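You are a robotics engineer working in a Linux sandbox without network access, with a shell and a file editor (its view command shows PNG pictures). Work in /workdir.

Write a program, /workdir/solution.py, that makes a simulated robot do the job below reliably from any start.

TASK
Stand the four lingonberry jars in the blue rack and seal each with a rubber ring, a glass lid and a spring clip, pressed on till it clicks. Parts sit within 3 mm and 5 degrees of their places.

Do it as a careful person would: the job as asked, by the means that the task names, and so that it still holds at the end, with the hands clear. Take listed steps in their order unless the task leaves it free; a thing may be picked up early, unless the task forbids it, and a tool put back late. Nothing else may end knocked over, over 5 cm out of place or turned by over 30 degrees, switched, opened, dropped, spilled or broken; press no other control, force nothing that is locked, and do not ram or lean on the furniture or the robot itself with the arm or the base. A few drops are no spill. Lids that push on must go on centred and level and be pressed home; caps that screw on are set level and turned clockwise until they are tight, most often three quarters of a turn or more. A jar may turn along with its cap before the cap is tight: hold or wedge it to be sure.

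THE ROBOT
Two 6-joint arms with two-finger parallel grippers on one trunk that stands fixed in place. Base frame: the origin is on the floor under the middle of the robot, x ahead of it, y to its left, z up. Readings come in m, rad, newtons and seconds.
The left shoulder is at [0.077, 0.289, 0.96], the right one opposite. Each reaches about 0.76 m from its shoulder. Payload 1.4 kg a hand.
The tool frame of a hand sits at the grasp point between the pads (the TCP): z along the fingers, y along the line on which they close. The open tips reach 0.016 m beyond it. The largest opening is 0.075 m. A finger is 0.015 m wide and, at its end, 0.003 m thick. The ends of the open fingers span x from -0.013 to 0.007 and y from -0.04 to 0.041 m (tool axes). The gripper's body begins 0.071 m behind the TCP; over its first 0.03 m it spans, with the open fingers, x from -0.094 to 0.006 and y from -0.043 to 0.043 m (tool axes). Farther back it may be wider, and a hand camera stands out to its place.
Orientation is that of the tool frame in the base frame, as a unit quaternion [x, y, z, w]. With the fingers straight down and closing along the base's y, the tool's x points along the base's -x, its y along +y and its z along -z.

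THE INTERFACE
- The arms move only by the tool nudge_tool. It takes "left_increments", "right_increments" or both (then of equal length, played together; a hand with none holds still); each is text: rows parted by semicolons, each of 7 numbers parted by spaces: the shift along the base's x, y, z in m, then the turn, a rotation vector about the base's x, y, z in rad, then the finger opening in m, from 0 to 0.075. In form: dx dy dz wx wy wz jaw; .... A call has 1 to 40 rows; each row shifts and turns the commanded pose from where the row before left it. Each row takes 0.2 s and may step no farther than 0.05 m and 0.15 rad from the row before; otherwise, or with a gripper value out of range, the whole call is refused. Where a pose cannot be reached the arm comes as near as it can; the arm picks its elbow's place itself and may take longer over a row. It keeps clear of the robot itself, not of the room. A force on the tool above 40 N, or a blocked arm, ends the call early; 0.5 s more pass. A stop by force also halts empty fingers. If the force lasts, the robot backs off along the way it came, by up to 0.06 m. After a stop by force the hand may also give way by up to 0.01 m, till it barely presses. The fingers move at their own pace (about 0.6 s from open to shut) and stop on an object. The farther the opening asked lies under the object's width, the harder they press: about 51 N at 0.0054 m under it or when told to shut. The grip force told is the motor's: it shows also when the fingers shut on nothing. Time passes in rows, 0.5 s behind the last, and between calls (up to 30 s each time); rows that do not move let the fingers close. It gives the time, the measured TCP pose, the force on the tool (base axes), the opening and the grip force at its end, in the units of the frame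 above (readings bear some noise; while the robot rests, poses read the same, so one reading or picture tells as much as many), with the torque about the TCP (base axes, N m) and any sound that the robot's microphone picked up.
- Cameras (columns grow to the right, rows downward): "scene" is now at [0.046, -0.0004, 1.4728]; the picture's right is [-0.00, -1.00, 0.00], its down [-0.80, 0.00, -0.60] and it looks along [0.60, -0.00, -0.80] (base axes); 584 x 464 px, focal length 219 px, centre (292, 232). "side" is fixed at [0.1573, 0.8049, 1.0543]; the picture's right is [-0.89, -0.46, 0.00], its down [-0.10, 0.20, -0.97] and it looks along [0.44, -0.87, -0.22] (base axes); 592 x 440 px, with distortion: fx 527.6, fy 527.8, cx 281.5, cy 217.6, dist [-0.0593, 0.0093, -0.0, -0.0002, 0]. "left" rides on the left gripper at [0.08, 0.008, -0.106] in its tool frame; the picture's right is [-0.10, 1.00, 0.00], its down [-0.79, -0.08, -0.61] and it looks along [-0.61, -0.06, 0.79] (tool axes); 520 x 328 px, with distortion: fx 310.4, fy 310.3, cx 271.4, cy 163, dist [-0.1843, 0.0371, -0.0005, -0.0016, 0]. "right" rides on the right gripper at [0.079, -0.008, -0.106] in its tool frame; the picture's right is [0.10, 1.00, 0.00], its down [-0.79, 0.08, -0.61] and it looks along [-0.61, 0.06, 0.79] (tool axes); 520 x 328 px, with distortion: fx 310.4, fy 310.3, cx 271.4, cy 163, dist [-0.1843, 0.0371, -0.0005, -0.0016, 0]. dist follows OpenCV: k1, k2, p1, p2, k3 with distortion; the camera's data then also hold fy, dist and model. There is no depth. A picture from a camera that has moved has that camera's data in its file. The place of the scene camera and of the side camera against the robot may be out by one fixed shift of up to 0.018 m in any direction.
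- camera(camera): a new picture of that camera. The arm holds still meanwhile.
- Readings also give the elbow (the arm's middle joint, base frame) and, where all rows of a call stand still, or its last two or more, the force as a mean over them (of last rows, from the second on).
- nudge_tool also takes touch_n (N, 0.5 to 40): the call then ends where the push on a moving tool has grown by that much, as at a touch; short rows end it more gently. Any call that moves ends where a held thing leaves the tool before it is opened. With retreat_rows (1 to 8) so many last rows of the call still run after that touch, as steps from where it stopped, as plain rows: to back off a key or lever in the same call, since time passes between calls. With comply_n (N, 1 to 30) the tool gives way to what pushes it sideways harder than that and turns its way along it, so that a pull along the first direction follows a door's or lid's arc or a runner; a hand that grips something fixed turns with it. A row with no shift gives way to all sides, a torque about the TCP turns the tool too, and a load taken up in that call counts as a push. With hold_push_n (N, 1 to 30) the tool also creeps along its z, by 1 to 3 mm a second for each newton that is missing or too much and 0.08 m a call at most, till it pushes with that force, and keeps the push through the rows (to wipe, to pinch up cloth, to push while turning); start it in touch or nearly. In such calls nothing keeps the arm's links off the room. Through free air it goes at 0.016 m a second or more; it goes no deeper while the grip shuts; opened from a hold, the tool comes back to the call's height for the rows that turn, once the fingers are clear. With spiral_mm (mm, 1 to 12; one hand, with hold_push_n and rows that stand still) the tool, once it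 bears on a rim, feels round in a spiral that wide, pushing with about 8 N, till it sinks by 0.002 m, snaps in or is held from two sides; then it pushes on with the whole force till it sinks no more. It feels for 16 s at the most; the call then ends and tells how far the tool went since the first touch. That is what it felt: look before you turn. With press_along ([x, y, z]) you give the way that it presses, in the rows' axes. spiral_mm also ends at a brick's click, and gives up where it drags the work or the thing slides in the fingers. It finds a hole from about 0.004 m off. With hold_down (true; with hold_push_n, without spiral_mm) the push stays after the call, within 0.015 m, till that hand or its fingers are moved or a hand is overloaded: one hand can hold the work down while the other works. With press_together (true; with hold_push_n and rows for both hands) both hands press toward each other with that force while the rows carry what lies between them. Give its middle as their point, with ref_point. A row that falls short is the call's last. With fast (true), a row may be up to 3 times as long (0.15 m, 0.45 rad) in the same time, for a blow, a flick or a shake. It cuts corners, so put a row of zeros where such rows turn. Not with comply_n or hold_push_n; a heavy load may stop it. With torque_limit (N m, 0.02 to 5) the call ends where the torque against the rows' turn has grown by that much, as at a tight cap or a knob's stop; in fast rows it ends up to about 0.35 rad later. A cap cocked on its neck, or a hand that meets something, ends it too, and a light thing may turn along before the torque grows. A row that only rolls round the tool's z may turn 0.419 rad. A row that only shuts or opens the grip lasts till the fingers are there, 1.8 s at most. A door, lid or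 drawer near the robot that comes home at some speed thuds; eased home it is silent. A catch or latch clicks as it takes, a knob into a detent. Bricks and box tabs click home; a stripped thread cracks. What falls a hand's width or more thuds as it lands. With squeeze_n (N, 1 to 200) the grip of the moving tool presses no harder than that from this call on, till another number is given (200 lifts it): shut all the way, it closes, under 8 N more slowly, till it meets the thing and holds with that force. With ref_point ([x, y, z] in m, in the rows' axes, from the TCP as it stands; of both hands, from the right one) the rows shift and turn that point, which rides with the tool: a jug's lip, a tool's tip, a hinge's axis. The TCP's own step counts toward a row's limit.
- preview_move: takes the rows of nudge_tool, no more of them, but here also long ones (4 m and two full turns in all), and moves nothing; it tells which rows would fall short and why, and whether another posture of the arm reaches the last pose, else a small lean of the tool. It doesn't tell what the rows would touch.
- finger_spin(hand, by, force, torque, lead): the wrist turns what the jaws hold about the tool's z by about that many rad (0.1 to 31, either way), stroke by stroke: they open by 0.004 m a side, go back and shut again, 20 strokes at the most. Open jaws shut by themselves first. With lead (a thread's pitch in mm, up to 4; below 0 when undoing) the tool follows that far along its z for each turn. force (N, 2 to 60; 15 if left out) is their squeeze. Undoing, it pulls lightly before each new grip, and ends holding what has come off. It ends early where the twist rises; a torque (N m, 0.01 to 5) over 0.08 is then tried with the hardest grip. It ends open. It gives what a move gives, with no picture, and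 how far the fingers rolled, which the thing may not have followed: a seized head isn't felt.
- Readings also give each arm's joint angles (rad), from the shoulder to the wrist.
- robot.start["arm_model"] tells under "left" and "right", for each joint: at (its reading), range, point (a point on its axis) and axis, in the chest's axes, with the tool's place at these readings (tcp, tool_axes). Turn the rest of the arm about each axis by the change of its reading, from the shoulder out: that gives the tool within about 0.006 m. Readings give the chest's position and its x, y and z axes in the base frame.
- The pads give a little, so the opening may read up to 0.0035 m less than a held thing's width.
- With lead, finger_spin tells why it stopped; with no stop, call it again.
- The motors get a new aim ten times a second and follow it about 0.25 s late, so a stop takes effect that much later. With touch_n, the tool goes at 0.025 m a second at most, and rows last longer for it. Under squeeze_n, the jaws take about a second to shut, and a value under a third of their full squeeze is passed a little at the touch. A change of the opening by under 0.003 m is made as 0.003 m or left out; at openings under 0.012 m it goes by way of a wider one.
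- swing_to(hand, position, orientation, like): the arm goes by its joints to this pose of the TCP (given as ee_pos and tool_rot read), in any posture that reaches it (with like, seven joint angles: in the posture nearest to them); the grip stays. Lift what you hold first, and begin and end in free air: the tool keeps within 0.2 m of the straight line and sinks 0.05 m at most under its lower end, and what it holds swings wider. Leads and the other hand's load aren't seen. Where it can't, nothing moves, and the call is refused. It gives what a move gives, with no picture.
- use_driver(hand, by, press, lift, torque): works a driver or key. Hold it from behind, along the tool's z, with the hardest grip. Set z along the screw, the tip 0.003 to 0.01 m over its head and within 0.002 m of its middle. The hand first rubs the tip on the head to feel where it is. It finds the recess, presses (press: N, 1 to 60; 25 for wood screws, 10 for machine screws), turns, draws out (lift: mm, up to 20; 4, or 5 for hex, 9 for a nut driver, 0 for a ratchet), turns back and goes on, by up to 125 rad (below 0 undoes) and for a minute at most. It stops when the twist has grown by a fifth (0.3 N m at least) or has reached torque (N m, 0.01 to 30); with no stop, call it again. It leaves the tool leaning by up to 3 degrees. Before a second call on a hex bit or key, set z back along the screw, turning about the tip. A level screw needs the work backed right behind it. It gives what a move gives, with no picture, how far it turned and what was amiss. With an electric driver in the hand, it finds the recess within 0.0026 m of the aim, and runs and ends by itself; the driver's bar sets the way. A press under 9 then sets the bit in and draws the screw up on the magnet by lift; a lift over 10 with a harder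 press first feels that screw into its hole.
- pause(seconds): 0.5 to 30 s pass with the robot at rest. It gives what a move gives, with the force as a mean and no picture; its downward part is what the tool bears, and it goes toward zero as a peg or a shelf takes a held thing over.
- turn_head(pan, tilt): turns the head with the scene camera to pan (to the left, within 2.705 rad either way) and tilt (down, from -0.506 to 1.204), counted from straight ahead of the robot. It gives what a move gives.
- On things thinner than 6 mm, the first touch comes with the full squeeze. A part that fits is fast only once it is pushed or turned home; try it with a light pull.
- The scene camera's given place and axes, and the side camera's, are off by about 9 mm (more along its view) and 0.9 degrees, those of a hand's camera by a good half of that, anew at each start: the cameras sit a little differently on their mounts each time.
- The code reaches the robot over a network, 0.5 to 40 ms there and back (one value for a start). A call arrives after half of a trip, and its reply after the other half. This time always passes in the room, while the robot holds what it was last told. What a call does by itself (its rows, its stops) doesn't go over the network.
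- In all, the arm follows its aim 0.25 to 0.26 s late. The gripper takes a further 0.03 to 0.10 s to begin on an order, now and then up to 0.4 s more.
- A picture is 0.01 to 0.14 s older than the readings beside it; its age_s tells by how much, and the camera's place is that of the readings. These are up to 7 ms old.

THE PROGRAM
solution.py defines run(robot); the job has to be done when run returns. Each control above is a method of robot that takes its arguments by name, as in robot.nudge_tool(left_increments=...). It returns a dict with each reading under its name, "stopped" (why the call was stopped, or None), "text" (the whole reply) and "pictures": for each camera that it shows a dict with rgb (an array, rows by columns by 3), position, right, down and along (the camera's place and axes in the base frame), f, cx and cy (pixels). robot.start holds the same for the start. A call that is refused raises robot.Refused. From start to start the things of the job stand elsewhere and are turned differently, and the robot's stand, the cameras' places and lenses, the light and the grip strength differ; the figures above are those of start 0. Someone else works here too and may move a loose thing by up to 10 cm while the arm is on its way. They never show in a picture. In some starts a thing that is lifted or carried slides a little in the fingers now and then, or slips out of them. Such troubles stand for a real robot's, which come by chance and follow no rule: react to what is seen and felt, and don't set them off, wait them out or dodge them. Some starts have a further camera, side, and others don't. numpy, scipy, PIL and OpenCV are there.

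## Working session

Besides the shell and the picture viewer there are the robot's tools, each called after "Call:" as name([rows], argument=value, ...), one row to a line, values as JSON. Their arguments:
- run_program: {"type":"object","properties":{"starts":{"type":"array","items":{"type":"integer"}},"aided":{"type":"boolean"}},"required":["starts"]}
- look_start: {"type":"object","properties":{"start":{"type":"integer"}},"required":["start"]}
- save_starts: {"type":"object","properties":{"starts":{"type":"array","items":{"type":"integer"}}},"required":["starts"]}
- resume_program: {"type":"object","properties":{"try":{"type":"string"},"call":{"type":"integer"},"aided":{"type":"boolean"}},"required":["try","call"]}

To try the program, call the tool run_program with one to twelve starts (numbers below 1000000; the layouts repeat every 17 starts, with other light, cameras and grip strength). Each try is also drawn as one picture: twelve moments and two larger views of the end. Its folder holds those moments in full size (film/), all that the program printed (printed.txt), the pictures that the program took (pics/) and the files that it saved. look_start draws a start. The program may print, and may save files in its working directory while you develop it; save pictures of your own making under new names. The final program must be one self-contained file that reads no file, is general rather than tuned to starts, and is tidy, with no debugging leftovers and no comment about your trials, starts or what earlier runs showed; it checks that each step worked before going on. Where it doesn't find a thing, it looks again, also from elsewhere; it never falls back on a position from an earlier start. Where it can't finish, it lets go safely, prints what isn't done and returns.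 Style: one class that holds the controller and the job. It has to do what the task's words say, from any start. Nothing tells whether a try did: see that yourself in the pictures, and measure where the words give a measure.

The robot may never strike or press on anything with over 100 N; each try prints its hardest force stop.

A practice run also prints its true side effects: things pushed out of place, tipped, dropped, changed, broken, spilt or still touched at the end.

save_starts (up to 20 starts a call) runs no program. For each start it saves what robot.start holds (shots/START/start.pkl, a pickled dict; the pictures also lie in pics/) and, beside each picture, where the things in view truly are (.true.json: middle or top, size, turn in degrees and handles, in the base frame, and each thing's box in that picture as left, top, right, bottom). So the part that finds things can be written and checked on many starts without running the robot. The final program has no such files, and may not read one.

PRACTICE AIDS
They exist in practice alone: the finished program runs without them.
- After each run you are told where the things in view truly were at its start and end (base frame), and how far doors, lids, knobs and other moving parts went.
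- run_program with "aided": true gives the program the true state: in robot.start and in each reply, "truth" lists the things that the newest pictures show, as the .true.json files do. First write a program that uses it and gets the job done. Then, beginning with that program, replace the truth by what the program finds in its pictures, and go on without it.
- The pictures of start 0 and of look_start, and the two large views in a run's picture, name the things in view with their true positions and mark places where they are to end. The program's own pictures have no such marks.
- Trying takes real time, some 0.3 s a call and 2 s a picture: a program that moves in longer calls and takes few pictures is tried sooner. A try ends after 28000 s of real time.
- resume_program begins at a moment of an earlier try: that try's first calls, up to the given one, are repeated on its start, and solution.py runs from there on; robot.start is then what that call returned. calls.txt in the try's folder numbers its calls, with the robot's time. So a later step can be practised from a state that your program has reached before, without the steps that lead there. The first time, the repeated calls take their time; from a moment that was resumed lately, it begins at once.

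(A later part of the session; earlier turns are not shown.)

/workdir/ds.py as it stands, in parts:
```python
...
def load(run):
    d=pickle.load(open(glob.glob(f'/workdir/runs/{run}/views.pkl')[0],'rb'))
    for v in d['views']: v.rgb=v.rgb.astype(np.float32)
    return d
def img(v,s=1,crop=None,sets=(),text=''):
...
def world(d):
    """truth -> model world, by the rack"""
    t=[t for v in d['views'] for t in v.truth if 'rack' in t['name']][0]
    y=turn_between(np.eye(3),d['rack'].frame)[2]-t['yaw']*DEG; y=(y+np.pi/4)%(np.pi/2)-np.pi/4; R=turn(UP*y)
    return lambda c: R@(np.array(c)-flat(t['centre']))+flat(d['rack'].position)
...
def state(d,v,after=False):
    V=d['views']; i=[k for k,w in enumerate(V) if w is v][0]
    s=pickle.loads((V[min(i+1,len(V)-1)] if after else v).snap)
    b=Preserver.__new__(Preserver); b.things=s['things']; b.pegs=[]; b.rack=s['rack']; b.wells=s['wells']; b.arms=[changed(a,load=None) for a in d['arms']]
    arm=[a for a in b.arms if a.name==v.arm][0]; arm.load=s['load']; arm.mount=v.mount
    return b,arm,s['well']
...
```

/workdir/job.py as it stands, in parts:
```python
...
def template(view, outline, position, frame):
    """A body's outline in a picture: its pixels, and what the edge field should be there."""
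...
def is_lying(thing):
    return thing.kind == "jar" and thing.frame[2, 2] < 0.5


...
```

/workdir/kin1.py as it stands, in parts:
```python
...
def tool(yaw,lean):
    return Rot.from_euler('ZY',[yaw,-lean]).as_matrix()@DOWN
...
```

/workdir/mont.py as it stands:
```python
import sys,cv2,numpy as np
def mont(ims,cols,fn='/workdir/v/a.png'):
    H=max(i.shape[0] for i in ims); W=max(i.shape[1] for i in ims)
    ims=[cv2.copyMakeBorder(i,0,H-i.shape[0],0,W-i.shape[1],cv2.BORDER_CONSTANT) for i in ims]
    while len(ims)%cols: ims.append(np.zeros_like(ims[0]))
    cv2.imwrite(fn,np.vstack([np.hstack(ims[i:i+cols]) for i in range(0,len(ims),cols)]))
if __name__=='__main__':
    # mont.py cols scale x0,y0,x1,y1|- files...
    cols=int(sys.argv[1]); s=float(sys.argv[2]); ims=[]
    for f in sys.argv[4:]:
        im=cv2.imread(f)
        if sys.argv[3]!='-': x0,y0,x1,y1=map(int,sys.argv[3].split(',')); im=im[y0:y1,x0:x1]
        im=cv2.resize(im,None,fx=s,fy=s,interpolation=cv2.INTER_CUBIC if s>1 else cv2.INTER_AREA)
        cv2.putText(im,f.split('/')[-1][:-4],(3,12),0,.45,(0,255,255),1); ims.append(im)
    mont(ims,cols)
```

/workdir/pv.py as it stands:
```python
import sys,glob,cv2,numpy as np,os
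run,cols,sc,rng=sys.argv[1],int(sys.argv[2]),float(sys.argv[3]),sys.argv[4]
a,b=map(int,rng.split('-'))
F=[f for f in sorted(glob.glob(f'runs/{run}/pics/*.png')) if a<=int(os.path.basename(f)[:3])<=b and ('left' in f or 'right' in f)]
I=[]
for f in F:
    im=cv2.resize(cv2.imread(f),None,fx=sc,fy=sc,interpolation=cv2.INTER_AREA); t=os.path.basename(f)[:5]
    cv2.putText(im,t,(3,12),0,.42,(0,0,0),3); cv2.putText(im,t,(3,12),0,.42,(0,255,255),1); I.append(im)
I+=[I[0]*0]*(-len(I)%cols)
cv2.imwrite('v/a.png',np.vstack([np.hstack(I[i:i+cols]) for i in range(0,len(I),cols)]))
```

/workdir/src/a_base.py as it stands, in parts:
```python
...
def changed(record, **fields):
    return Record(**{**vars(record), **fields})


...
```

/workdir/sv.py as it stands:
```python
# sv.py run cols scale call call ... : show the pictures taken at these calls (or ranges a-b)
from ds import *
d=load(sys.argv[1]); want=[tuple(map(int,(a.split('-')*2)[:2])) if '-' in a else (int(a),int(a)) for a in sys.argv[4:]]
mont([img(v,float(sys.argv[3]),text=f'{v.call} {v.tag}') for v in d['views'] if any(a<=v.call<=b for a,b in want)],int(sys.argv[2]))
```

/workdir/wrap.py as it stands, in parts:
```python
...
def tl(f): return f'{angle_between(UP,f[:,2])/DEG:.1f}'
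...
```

```bash
cd /workdir && python3 sv.py 060_start44 4 0.75 107-146 && cat wrap.py
```

```text
"""development wrapper: logs calls, views and truth"""
import pickle, time, os, traceback, numpy as np, job
from job import *
cv2.setNumThreads(1)
np.set_printoptions(precision=4,suppress=True,linewidth=190)
class Rec:
    def __init__(s,robot): s._r=robot; s.start=robot.start; s.Refused=robot.Refused; s.n=0; s.note(robot.start)
    def note(s,r):
        if r.get('truth'): s.now=r['truth']
    def __getattr__(s,name):
        if name=='now': return []
        f=getattr(s._r,name)
        def g(**k):
            r=f(**k); s.n+=1; s.note(r); return r
        return g
KIND={'lingonberry jar':'jar','rubber ring':'ring','glass lid':'lid','spring clip':'clip','preserving rack':'rack'}
STATE=('arms','rack','things','wells','pucks','rack_sightings')
def mm(v): return '('+' '.join(f'{x*1e3:.1f}' for x in v)+')'
def tl(f): return f'{angle_between(UP,f[:,2])/DEG:.1f}'
def centre(t):
    c=np.array(t['centre'],float)
    if KIND.get(t['name'])=='clip': y=t['yaw']*DEG; c[:2]-=.0063*np.array([-np.sin(y),np.cos(y)])
    return c
class Dev(Preserver):
    def __init__(s,robot,ck=None):
        s.out=open('out.txt','w'); s.views=[]; s.tag=''; s.t0=time.time(); s.step=0
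        if ck is None: super().__init__(Rec(robot))
        else:
            d=pickle.load(open(ck,'rb')); d['step']-=1; s.robot=Rec(robot); s.reading=robot.start; s.heard=''; s.stage=None; s.unseen=np.zeros(SPOTS.shape[:2]); s.surveys=0; s.robot.n=d.pop('n'); s.step=d.pop('step'); s.__dict__.update(d); [setattr(w,'failures',getattr(w,'failures',0)) for w in s.wells]
    def say(s,*a): print(f"[{s.robot.n} {s.reading['time_s']:.0f}s]",*a,file=s.out,flush=True)
    def report(s,t): s.say('TROUBLE' if 'sealed' not in str(t) else 'ok',t)
    def ck(s): 
        os.makedirs('ck',exist_ok=True); d={k:v for k,v in vars(s).items() if k not in('out','views','tag','t0','robot','reading','heard','prepare')}; d['n']=s.robot.n; pickle.dump(d,open(f'ck/{s.robot.n}.pkl','wb'))
    def picture(s,arm):
        v=super().picture(arm); v.arm=arm.name; v.tag=s.tag; v.truth=s.robot.now; v.call=s.robot.n
        w=changed(v,rgb=v.rgb.astype(np.uint8),mount=arm.mount,step=s.step,snap=pickle.dumps(dict(load=arm.load,rack=s.rack,wells=s.wells,things=s.things,well=getattr(s,'cur',None),arms=s.arms,pegs=s.pegs)))
        s.views.append(w); return v
    def send(s,arm,*a,**k):
        ok=super().send(arm,*a,**k)
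        odd=[l for l in s.reading['text'].split('\n') if not l.startswith(('left_','right_','time','chest','head','left joints','right joints','truth','stops so far'))]
        if odd: s.say('  !',arm.name,[o[:110] for o in odd])
        return ok
    def true(s,kind,p):
        T=[t for t in s.robot.now if KIND.get(t['name'])==kind]
        return min(T,key=lambda t:np.linalg.norm(centre(t)-p)) if T else None
    def survey(s):
        t=s.tag; s.tag='search'; super().survey(); s.tag=t; s.say(' survey',{k:sum(t.kind==k for t in s.things) for k in PARTS})
    def fit_all(s,level,kind): s.tag='search'; super().fit_all(level,kind)
    def next_move(s,kind,wells):
        s.step+=1; s.ck(); t=time.process_time(); m=super().next_move(kind,wells); s.say(f'=== step {s.step} {kind} known {len(s.loose(kind))} plan {time.process_time()-t:.1f}s',m and f'{m.arm.name} {m.thing.position.round(3)} tilt {tl(m.thing.frame)} cost {m.cost:.1f} lean {m.lean/DEG:.0f} yaw {m.yaw/DEG:.0f} side {m.side}')
        if m: s.cur=m.well
        s.tag='take'
        if s.step>s.limit: raise KeyboardInterrupt
        return m
    def sight_again(s,arm,view,thing,r):
        ok=super().sight_again(arm,view,thing,r); t=s.true(thing.kind,thing.position); s.say(' seen' if ok else ' NOT SEEN',thing.position.round(4),'tilt',tl(thing.frame),f'score {thing.score:.2f}',t and (t['centre'],t['tilt'])); return ok
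    def aim_again(s,arm,t):
        s.tag='over'; r=super().aim_again(arm,t); s.say(' again',None if r is None else mm(r)); return r
    def reach_in(s,arm,p):
        try: super().reach_in(arm,p)
        finally: s.say(' in err',mm(s.pose(arm)[0]-p)); s.tag='held'
    def pinch_lightly(s,arm):
        super().pinch_lightly(arm); s.say(' pinch',arm.jaw,s.reading[arm.name+'_grasp_force'])
    def see_load(s,arm,view,*a):
        p=arm.load.position.copy(); f=super().see_load(arm,view,*a); l=arm.load
        s.say(' load',mm(l.position),'d',mm(f.position-p),f'pitch {np.arctan2(-f.frame[0,2],-f.frame[2,2])/DEG:.1f} roll {f.frame[1,2]/DEG:.1f} score {f.score:.2f}/{f.known:.2f} w {s.opening(arm):.4f}'); return f
    def sight_jar(s,arm,view,well):
        f=super().sight_jar(arm,view,well); s.say(' jar',f and (mm(f.position-s.seat(well,'jar')),round(float(f.score),2))); return f
    def sight_rack(s,arm,view,*a):
        f=super().sight_rack(arm,view,*a); s.say(' rack',f and (mm(f.position-s.rack.position),round(float(f.fit),2),f.seen)); return f
    def put(s,arm,well): s.tag='put'; return super().put(arm,well)
    def let_go(s,arm,o):
        super().let_go(arm,o); s.tag='inspect'
    def press(s,arm):
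        z=s.pose(arm)[0].copy(); n=s.robot.n; e=z-arm.aim[0]; super().press(arm); s.say(' press',s.heard,'steps',s.robot.n-n-1,'before',mm(e),'moved',mm(s.pose(arm)[0]-z))
    def centre(s,*a): s.say(' PINCH'); s.tag='pinch'; return super().centre(*a)
    def lower(s,arm,po,fr,seat):
        r=super().lower(arm,po,fr,seat); p,f=s.pose(arm); s.say(' lower',r,'load off seat',mm(p+f@arm.load.position-seat)); s.tag='put'; return r
    def find_seat(s,*a): r=super().find_seat(*a); s.tag='hover'; return r
    def loosen(s,m): s.tag='take'; super().loosen(m); s.tag='take'
    def examine(s,arm,view,well,thing):
        r=super().examine(arm,view,well,thing); t=s.true(thing.kind,thing.position); j=s.true('jar',s.seat(well,'jar')+UP*.03)
        s.say(' EXAMINE',thing.kind,r,'tilt',tl(thing.frame),f'{thing.score:.2f}',mm(thing.position-s.seat(well,thing.kind)),'truth',t and (t['centre'][2],t['tilt'],j and mm((centre(t)-centre(j))[:2])))
        if s.cheat and t and thing.kind in('ring','lid') and t['tilt']>2:
            thing.frame=tilt_to(unit(UP+.18*unit(flat(centre(t)-centre(j))))); return 'crooked'
        return r
    def save(s):
        pickle.dump(dict(views=s.views,arms=s.arms,rack=s.rack,things=s.things,sightings=s.rack_sightings),open('views.pkl','wb')); s.say('real',round(time.time()-s.t0))
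def develop(robot,ck=None,limit=40,cheat=False,cls=Dev):
    b=cls(robot,ck); b.limit=limit; b.cheat=cheat
    try:
        if ck: b.prepare=lambda:None
        b.attempt(b.work); b.finish()
    except KeyboardInterrupt: b.say('LIMIT')
    except Exception: b.say(traceback.format_exc())
    finally: b.say('stacks',[len(w.stack) for w in b.wells]); b.save()
```

View /workdir/v/a.png

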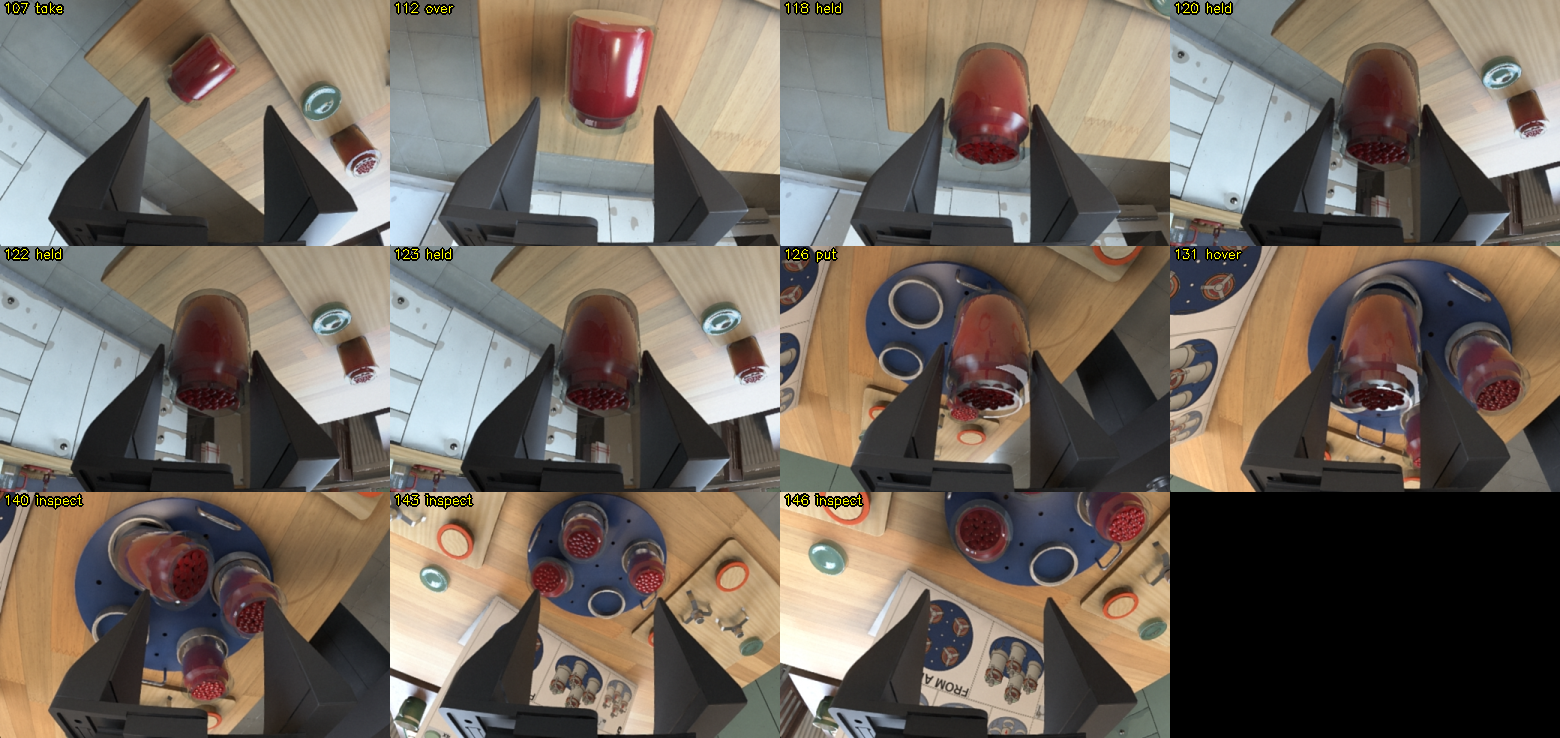

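```bash
cd /workdir && cat ds.py; awk -F'[][ ]' '($2>=81 && $2<=130)' runs/060_start51/out.txt | cut -c1-220; python3 sv.py 060_start51 4 0.75 83-125; sed -n '128,142p' runs/060_start44/calls.txt | cut -c1-200
```

```text
import sys,glob; sys.path.insert(0,'/workdir')
from wrap import *
from mont import mont
def load(run):
    d=pickle.load(open(glob.glob(f'/workdir/runs/{run}/views.pkl')[0],'rb'))
    for v in d['views']: v.rgb=v.rgb.astype(np.float32)
    return d
def img(v,s=1,crop=None,sets=(),text=''):
    im=cv2.resize(v.rgb[...,::-1].astype(np.uint8),None,fx=s,fy=s,interpolation=cv2.INTER_CUBIC if s>1 else cv2.INTER_AREA)
    for uv,col in sets:
        for p in uv:
            if np.all(np.abs(p)<3000): cv2.circle(im,(int(round((p[0]+.5)*s-.5)),int(round((p[1]+.5)*s-.5))),1 if s>=2 else 0,col,-1)
    if crop is not None:
        x0,y0,x1,y1=[int(c*s) for c in crop]; im=cv2.copyMakeBorder(im,2000,2000,2000,2000,0)[y0+2000:y1+2000,x0+2000:x1+2000].copy()
    if text: cv2.putText(im,text,(3,12),0,.42,(0,0,0),3); cv2.putText(im,text,(3,12),0,.42,(0,255,255),1)
    return im
RUNS=['031_start2','031_start5']+[f'033_start{s}' for s in(4,7,9,13,14,16)]
def world(d):
    """truth -> model world, by the rack"""
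    t=[t for v in d['views'] for t in v.truth if 'rack' in t['name']][0]
    y=turn_between(np.eye(3),d['rack'].frame)[2]-t['yaw']*DEG; y=(y+np.pi/4)%(np.pi/2)-np.pi/4; R=turn(UP*y)
    return lambda c: R@(np.array(c)-flat(t['centre']))+flat(d['rack'].position)
def closeups(kind):
    for r in RUNS:
        d=load(r); W=world(d)
        for v in d['views']:
            if isinstance(v.tag,dict) and KIND[v.tag['name']]==kind: yield r,v,v.tag,W(v.tag['centre'])
def box(v,c,half):
    u=project(v,c); return (u[0]-half,u[1]-half,u[0]+half,u[1]+half)
def rect(v,o,ex,ey,half=.05,s=8):
    a=np.arange(-half*1000*s,half*1000*s)/s/1000; P=o+a[None,:,None]*ex-a[:,None,None]*ey
    im=cv2.remap(v.rgb,project(v,P).astype(np.float32),None,cv2.INTER_CUBIC); im=np.clip(im/np.percentile(im,97),0,1)**.9*255; im=im[...,::-1].astype(np.uint8).copy(); n=len(a)
    for k in range(-int(half*100),int(half*100)+1):
        u=int(n/2+k*10*s); cv2.line(im,(u,0),(u,8),(0,0,0)); cv2.line(im,(0,u),(8,u),(0,0,0)); cv2.putText(im,str(k*10),(u-8,20),0,.35,(0,0,0)); cv2.putText(im,str(-k*10),(10,u+4),0,.35,(0,0,0))
        for j in range(-int(half*100),int(half*100)+1): cv2.circle(im,(u,int(n/2+j*10*s)),1,(255,255,0),-1)
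    return im
HT={'jar':.0365,'ring':.0015,'lid':.0065,'clip':.0225}
def draw(v,f,s=1.5,half=78,text='',outline=None):
    px,_=template(v,outline or OUTLINE[f.kind],f.position,f.frame)
    return img(v,s,box(v,f.position+f.frame[:,2]*HT[f.kind],half),[(px,(255,255,0))],text)
def state(d,v,after=False):
    V=d['views']; i=[k for k,w in enumerate(V) if w is v][0]
    s=pickle.loads((V[min(i+1,len(V)-1)] if after else v).snap)
    b=Preserver.__new__(Preserver); b.things=s['things']; b.pegs=[]; b.rack=s['rack']; b.wells=s['wells']; b.arms=[changed(a,load=None) for a in d['arms']]
    arm=[a for a in b.arms if a.name==v.arm][0]; arm.load=s['load']; arm.mount=v.mount
    return b,arm,s['well']
def ckpt(run,n):
    b=Preserver.__new__(Preserver); b.__dict__.update(pickle.load(open(f'/workdir/runs/{run}/ck/{n}.pkl','rb'))); return b
[81 146s]  jar ('(0.4 -2.4 0.4)', 0.49)
[81 146s]  EXAMINE jar seated tilt 0.0 0.54 (0.0 -0.0 2.3) truth (0.784, 0, '(0.0 0.0)')
[81 146s] === step 2 jar known 3 plan 1.3s left [0.645 0.323 0.763] tilt 87.3 cost 5.3 lean 15 yaw 0 side 0
[84 152s]  seen [0.6545 0.3255 0.7578] tilt 89.0 score 0.63 ([0.678, 0.33, 0.768], 87)
[88 160s]  again (6.0 -0.0 0.0)
[90 165s]  in err (6.1 0.9 7.0)
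[94 171s]  load (65.9 14.4 24.5) d (14.6 14.4 57.2) pitch 85.0 roll -13.6 score 0.48/0.10 w 0.0573
[96 175s]  load (63.4 14.7 31.4) d (-2.4 0.4 7.0) pitch 76.2 roll -14.3 score 0.50/0.39 w 0.0573
[98 177s]  load (47.6 10.8 51.7) d (-15.8 -4.0 20.2) pitch 53.0 roll -9.6 score 0.56/0.46 w 0.0573
[101 180s]  load (47.6 10.8 51.7) d (0.2 -0.6 -0.1) pitch 53.6 roll -9.1 score 0.56/0.57 w 0.0570
[102 180s]  load (47.9 10.1 51.5) d (0.2 -0.7 -0.2) pitch 53.5 roll -8.9 score 0.59/0.58 w 0.0570
[105 186s]  load (47.9 10.1 51.5) d (0.1 0.3 -0.0) pitch 53.2 roll -8.9 score 0.60/0.59 w 0.0570
[105 186s]  rack ('(-0.9 4.3 1.1)', 0.84, 151)
[110 198s]  load (47.9 10.1 51.5) d (0.5 0.4 -0.6) pitch 53.7 roll -9.1 score 0.52/0.53 w 0.0570
[110 198s]  rack ('(2.5 -4.3 0.0)', 0.8, 88)
[112 203s]  lower True load off seat (6.5 -5.1 5.5)
[117 209s]  jar None
[117 209s]  EXAMINE jar missing tilt 0.0 0.63 (0.0 0.0 -0.1) truth (0.783, 71, '(0.0 0.0)')
[123 217s]  jar None
[123 217s]  EXAMINE jar missing tilt 0.0 0.63 (5.2 -7.2 -0.1) truth (0.783, 71, '(0.0 0.0)')
[127 225s]  survey {'jar': 3, 'ring': 4, 'lid': 4, 'clip': 4}
[130 230s]  survey {'jar': 4, 'ring': 4, 'lid': 4, 'clip': 4}
[130 230s] === step 3 jar known 3 plan 0.8s right [ 0.626 -0.459  0.739] tilt 0.1 cost 1.5 lean 30 yaw -16 side 0
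128 232.6 s nudge_tool
129 235.1 s nudge_tool
130 237.5 s nudge_tool
131 237.5 s camera
132 240.5 s nudge_tool
133 242.8 s nudge_tool
134 245.2 s nudge_tool
135 247.7 s nudge_tool
136 248.7 s nudge_tool
137 249.9 s nudge_tool
138 251.2 s nudge_tool
139 253.6 s nudge_tool
140 253.6 s camera
141 257.1 s nudge_tool
142 257.9 s nudge_toolTraceback (most recent call last):
  File "/workdir/sv.py", line 3, in <module>
    d=load(sys.argv[1]); want=[tuple(map(int,(a.split('-')*2)[:2])) if '-' in a else (int(a),int(a)) for a in sys.argv[4:]]
  File "/workdir/ds.py", line 5, in load
    d=pickle.load(open(glob.glob(f'/workdir/runs/{run}/views.pkl')[0],'rb'))
                       ~~~~~~~~~~~~~~~~~~~~~~~~~~~~~~~~~~~~~~~~~~~^^^
IndexError: list index out of range
```

View /workdir/v/a.png

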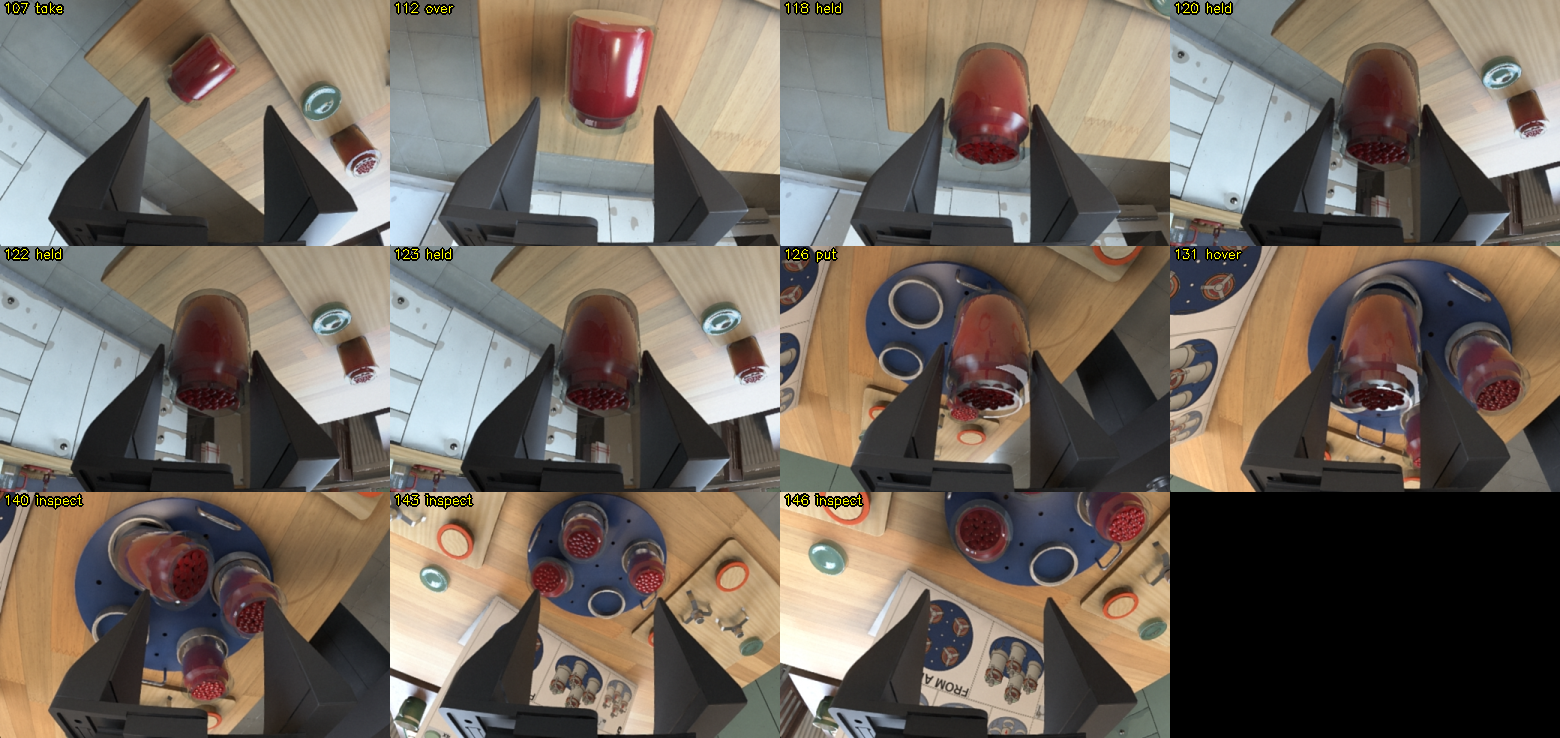

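```bash
cd /workdir && cat > t63.py <<'E'
from ds import *
d=load('060_start44'); W=world(d); ims=[]
for v in d['views']:
    if 118<=v.call<=131:
        b,arm,well=state(d,v,True)
        if arm.load is None: b,arm,well=state(d,v)
        l=arm.load; p=v.tool[0]+v.tool[1]@l.position; f=v.tool[1]@l.frame
        T=[t for t in v.truth if 'jar' in t['name']]; t=min(T,key=lambda t:np.linalg.norm(W(t['centre'])-p-f[:,2]*.0365))
        print(v.call,'est centre',(p+f[:,2]*.0365).round(4),'axis',f[:,2].round(3),tl(f),'true',W(t['centre']).round(4),{k:t[k] for k in t if k not in('name','centre','box')}, 'tool z',v.tool[1][:,2].round(3),'y',v.tool[1][:,1].round(3))
        px,_=template(v,held_jar_outline,p,f)
        ims.append(img(v,2.5,(170,40,390,260),[(px,(255,255,0))],str(v.call)))
mont(ims,3)
E
python3 t63.py; cp v/a.png v/b.png; python3 pv.py 060_start51 4 0.75 83-125
```

```text
118 est centre [ 0.3978 -0.6152  0.7987] axis [0.043 0.173 0.984] 10.2 true [ 0.3917 -0.6189  0.811 ] {'size': [0.058, 0.058, 0.073], 'yaw': 66.0, 'tilt': 19, 'foot_top_z': [0.764, 0.858]} tool z [-0.011  0.004 -1.   ] y [ 0.997  0.081 -0.01 ]
120 est centre [ 0.351  -0.5786  0.8694] axis [-0.353  0.236  0.905] 25.2 true [ 0.3411 -0.5754  0.882 ] {'size': [0.058, 0.058, 0.073], 'yaw': 108.0, 'tilt': 5, 'foot_top_z': [0.842, 0.922]} tool z [ 0.271 -0.273 -0.923] y [ 0.703  0.711 -0.004]
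122 est centre [ 0.3508 -0.5786  0.8694] axis [-0.353  0.236  0.905] 25.2 true [ 0.3412 -0.5744  0.882 ] {'size': [0.058, 0.058, 0.073], 'yaw': 108.0, 'tilt': 5, 'foot_top_z': [0.842, 0.922]} tool z [ 0.271 -0.273 -0.923] y [ 0.703  0.711 -0.004]
123 est centre [ 0.3498 -0.5778  0.8708] axis [-0.357  0.236  0.904] 25.4 true [ 0.3412 -0.5744  0.882 ] {'size': [0.058, 0.058, 0.073], 'yaw': 108.0, 'tilt': 5, 'foot_top_z': [0.842, 0.922]} tool z [ 0.271 -0.273 -0.923] y [ 0.703  0.711 -0.004]
126 est centre [ 0.4913 -0.2033  0.8689] axis [ 0.128 -0.107  0.986] 9.6 true [ 0.4896 -0.1968  0.88  ] {'size': [0.058, 0.058, 0.073], 'yaw': -99.0, 'tilt': 12, 'foot_top_z': [0.837, 0.923]} tool z [-0.033  0.096 -0.995] y [-0.951 -0.31   0.002]
131 est centre [ 0.5572 -0.1424  0.8124] axis [-0.005 -0.002  1.   ] 0.3 true [ 0.5542 -0.1353  0.821 ] {'size': [0.058, 0.058, 0.073], 'yaw': -102.0, 'tilt': 20, 'foot_top_z': [0.773, 0.869]} tool z [ 0.1   -0.01  -0.995] y [-0.948 -0.304 -0.092]
```

View /workdir/v/b.png

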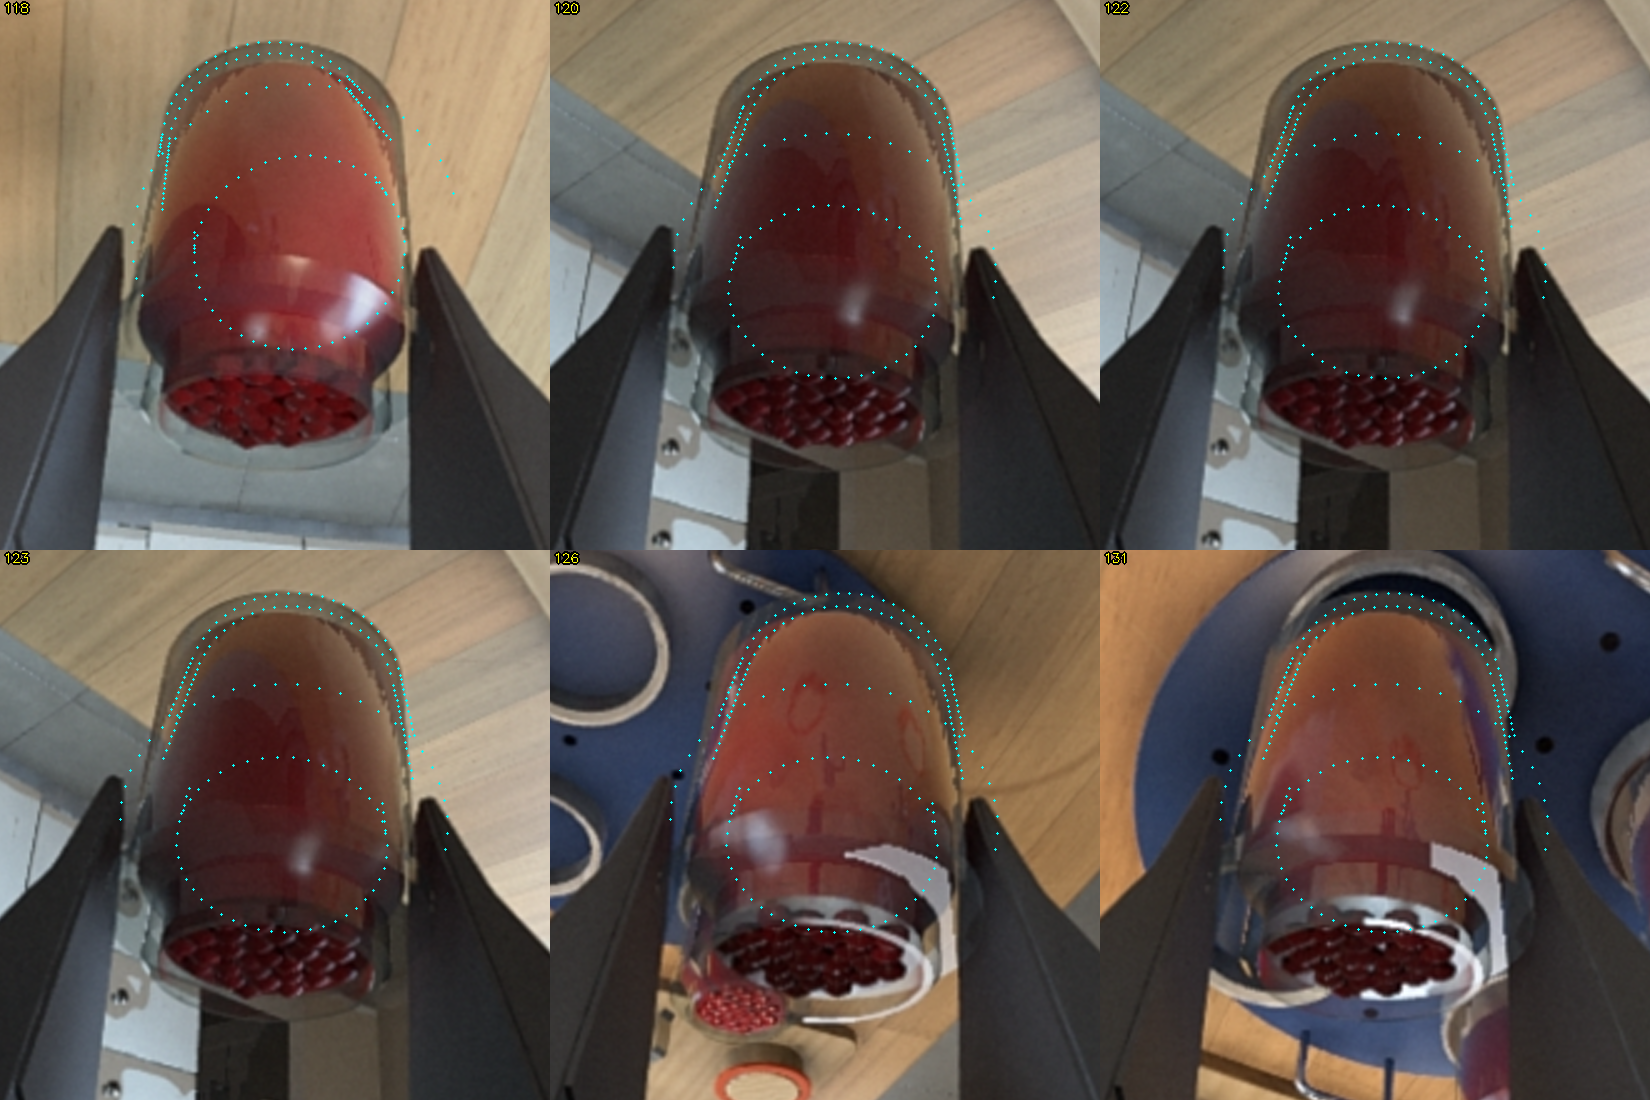

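View /workdir/v/a.png

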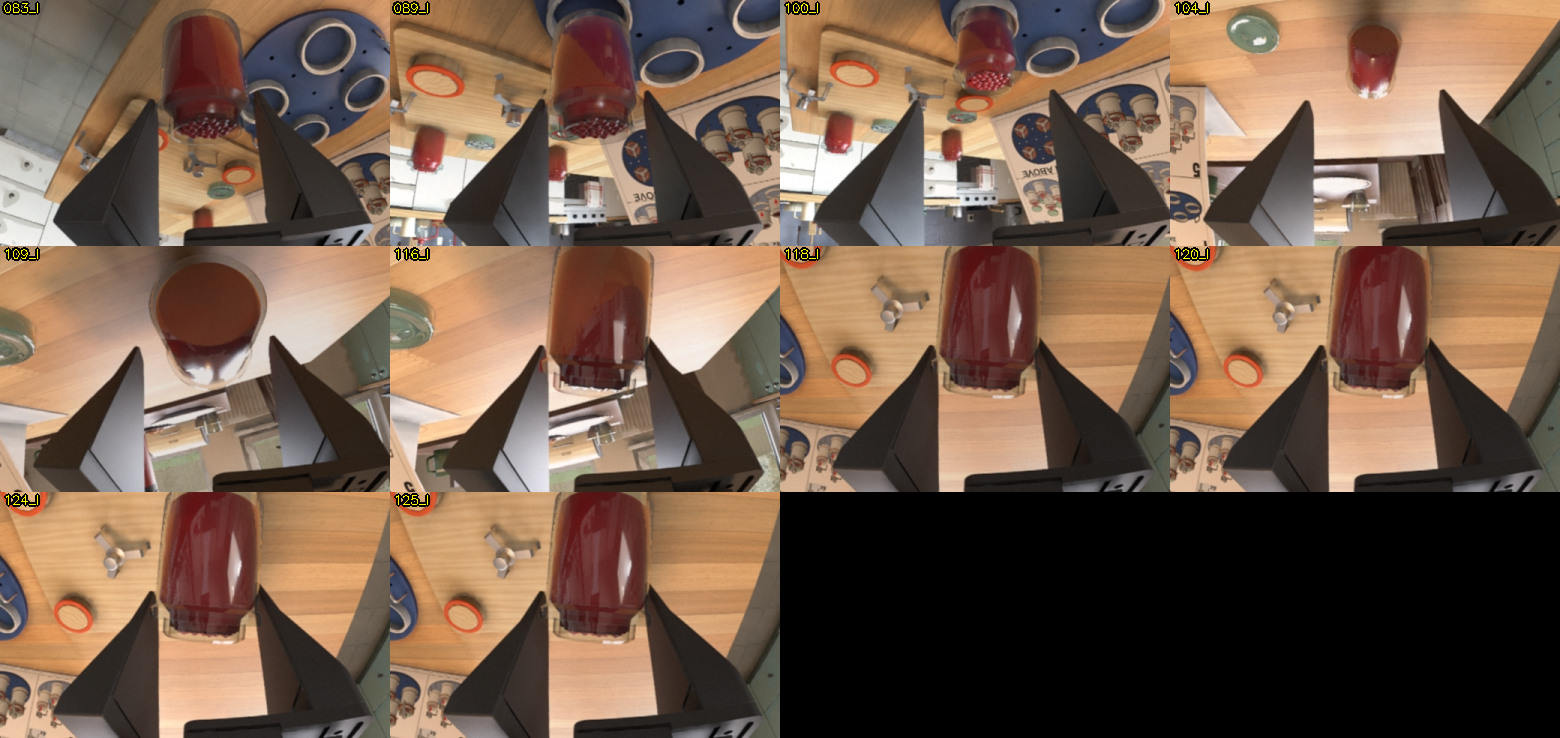

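```bash
cd /workdir
ls runs/*/views.pkl | wc -l; ls runs/*/views.pkl | tr '\n' ' ' | sed 's#runs/##g; s#/views.pkl##g'; cat t59.py | head -40
```

```text
56
031_start2 031_start5 033_start13 033_start14 033_start16 033_start4 033_start7 033_start9 034_start0 034_start2 035_start0 035_start1 036_start1 036_start18 037_start0 038_start0 039_start0 040_start1 040_start2 041_start2 042_start2 043_start2 043_start7 044_start3 044_start6 045_start6 046_start10 046_start8 047_start17 047_start19 047_start21 047_start35 048_start11 048_start12 048_start22 048_start24 048_start26 048_start30 049_start24 050_start33 051_start33 051_start39 053_start34 053_start38 053_start41 053_start43 054_start34 055_start19 056_start19 058_start34 059_start43 060_start40 060_start42 060_start44 060_start54 060_start58 from ds import *
import re
for r in sorted(glob.glob('runs/04[3-9]_*/views.pkl')+glob.glob('runs/05[0-3]_*/views.pkl')):
    run=r.split('/')[1]
    try: d=pickle.load(open(r,'rb'))
    except Exception as e: continue
    L=open(f'runs/{run}/out.txt').read().split('\n')
    for v in d['views']:
        if v.tag!='over' or not v.truth: continue
        J=[t for t in v.truth if 'jar' in t['name'] and t['tilt']>60 and apart(t['centre'],v.tool[0])<.07]
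        if not J: continue
        s=pickle.loads(v.snap); jar=min([t for t in s['things'] if t.kind=='jar'],key=lambda t:apart(top_of(t),v.tool[0]))
        if apart(top_of(jar),v.tool[0])>.05 or not is_lying(jar): continue
        f=v.tool[1]; ax=jar.frame[:,2]; y=J[0]['yaw']*DEG
        tr=[l for l in L if l.startswith('[') and v.call<int(l[1:].split()[0])<v.call+14]
        e=[l.split('in err')[1] for l in tr if 'in err' in l][:1]
        w=[l.split(' w ')[1] for l in tr if ' load (' in l][:1]
        print(run,v.call,np.round(J[0]['centre'],2),f'roll {np.arcsin(f[2,1])/DEG:.0f} skew {np.arcsin(f[:,1]@ax)/DEG:.0f} fingers along axis {np.arcsin(f[:,2]@ax)/DEG:.0f} x.axis {f[:,0]@ax:.1f}',e,w,'LOST' if any('not in the hand' in l for l in tr) else '')
```

```bash
cd /workdir && cat > held.py <<'E'
# dataset of held-jar pictures
from ds import *
out=[]
for r in sorted(glob.glob('runs/04[3-9]_*/views.pkl')+glob.glob('runs/0[5-9]*/views.pkl')):
    run=r.split('/')[1]
    try: d=pickle.load(open(r,'rb')); W=world(d)
    except Exception as e: continue
    V=d['views']
    for i,v in enumerate(V):
        if not hasattr(v,'snap') or not v.truth: continue
        s=pickle.loads(v.snap); l=s['load']
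        if not l or l.thing.kind!='jar' or not .049<v.opening<.062: continue
        T=[t for t in v.truth if 'jar' in t['name']]
        if not T: continue
        t=min(T,key=lambda t:np.linalg.norm(W(t['centre'])-v.tool[0]))
        if np.linalg.norm(W(t['centre'])-v.tool[0])>.07: continue
        nx=pickle.loads(V[i+1].snap)['load'] if i+1<len(V) else None
        w=changed(v,snap=None,truth=None); w.__dict__.pop('field',None)
        out.append(Record(run=run,view=w,load=l,after=nx,lying=bool(is_lying(l.thing)),tilt=t['tilt'],centre=W(t['centre'])))
pickle.dump(out,open('held.pkl','wb')); print(len(out),sum(o.lying for o in out))
from collections import Counter
print(Counter(o.run for o in out if o.lying))
E
python3 held.py
```

```text
438 127
Counter({'055_start19': 10, '044_start3': 8, '047_start17': 7, '047_start21': 7, '048_start22': 7, '051_start39': 7, '053_start38': 7, '043_start2': 6, '053_start34': 6, '060_start44': 6, '060_start58': 6, '044_start6': 5, '046_start10': 5, '047_start35': 5, '048_start11': 5, '051_start33': 5, '053_start41': 5, '054_start34': 5, '060_start40': 5, '060_start54': 5, '043_start7': 3, '056_start19': 2})
```

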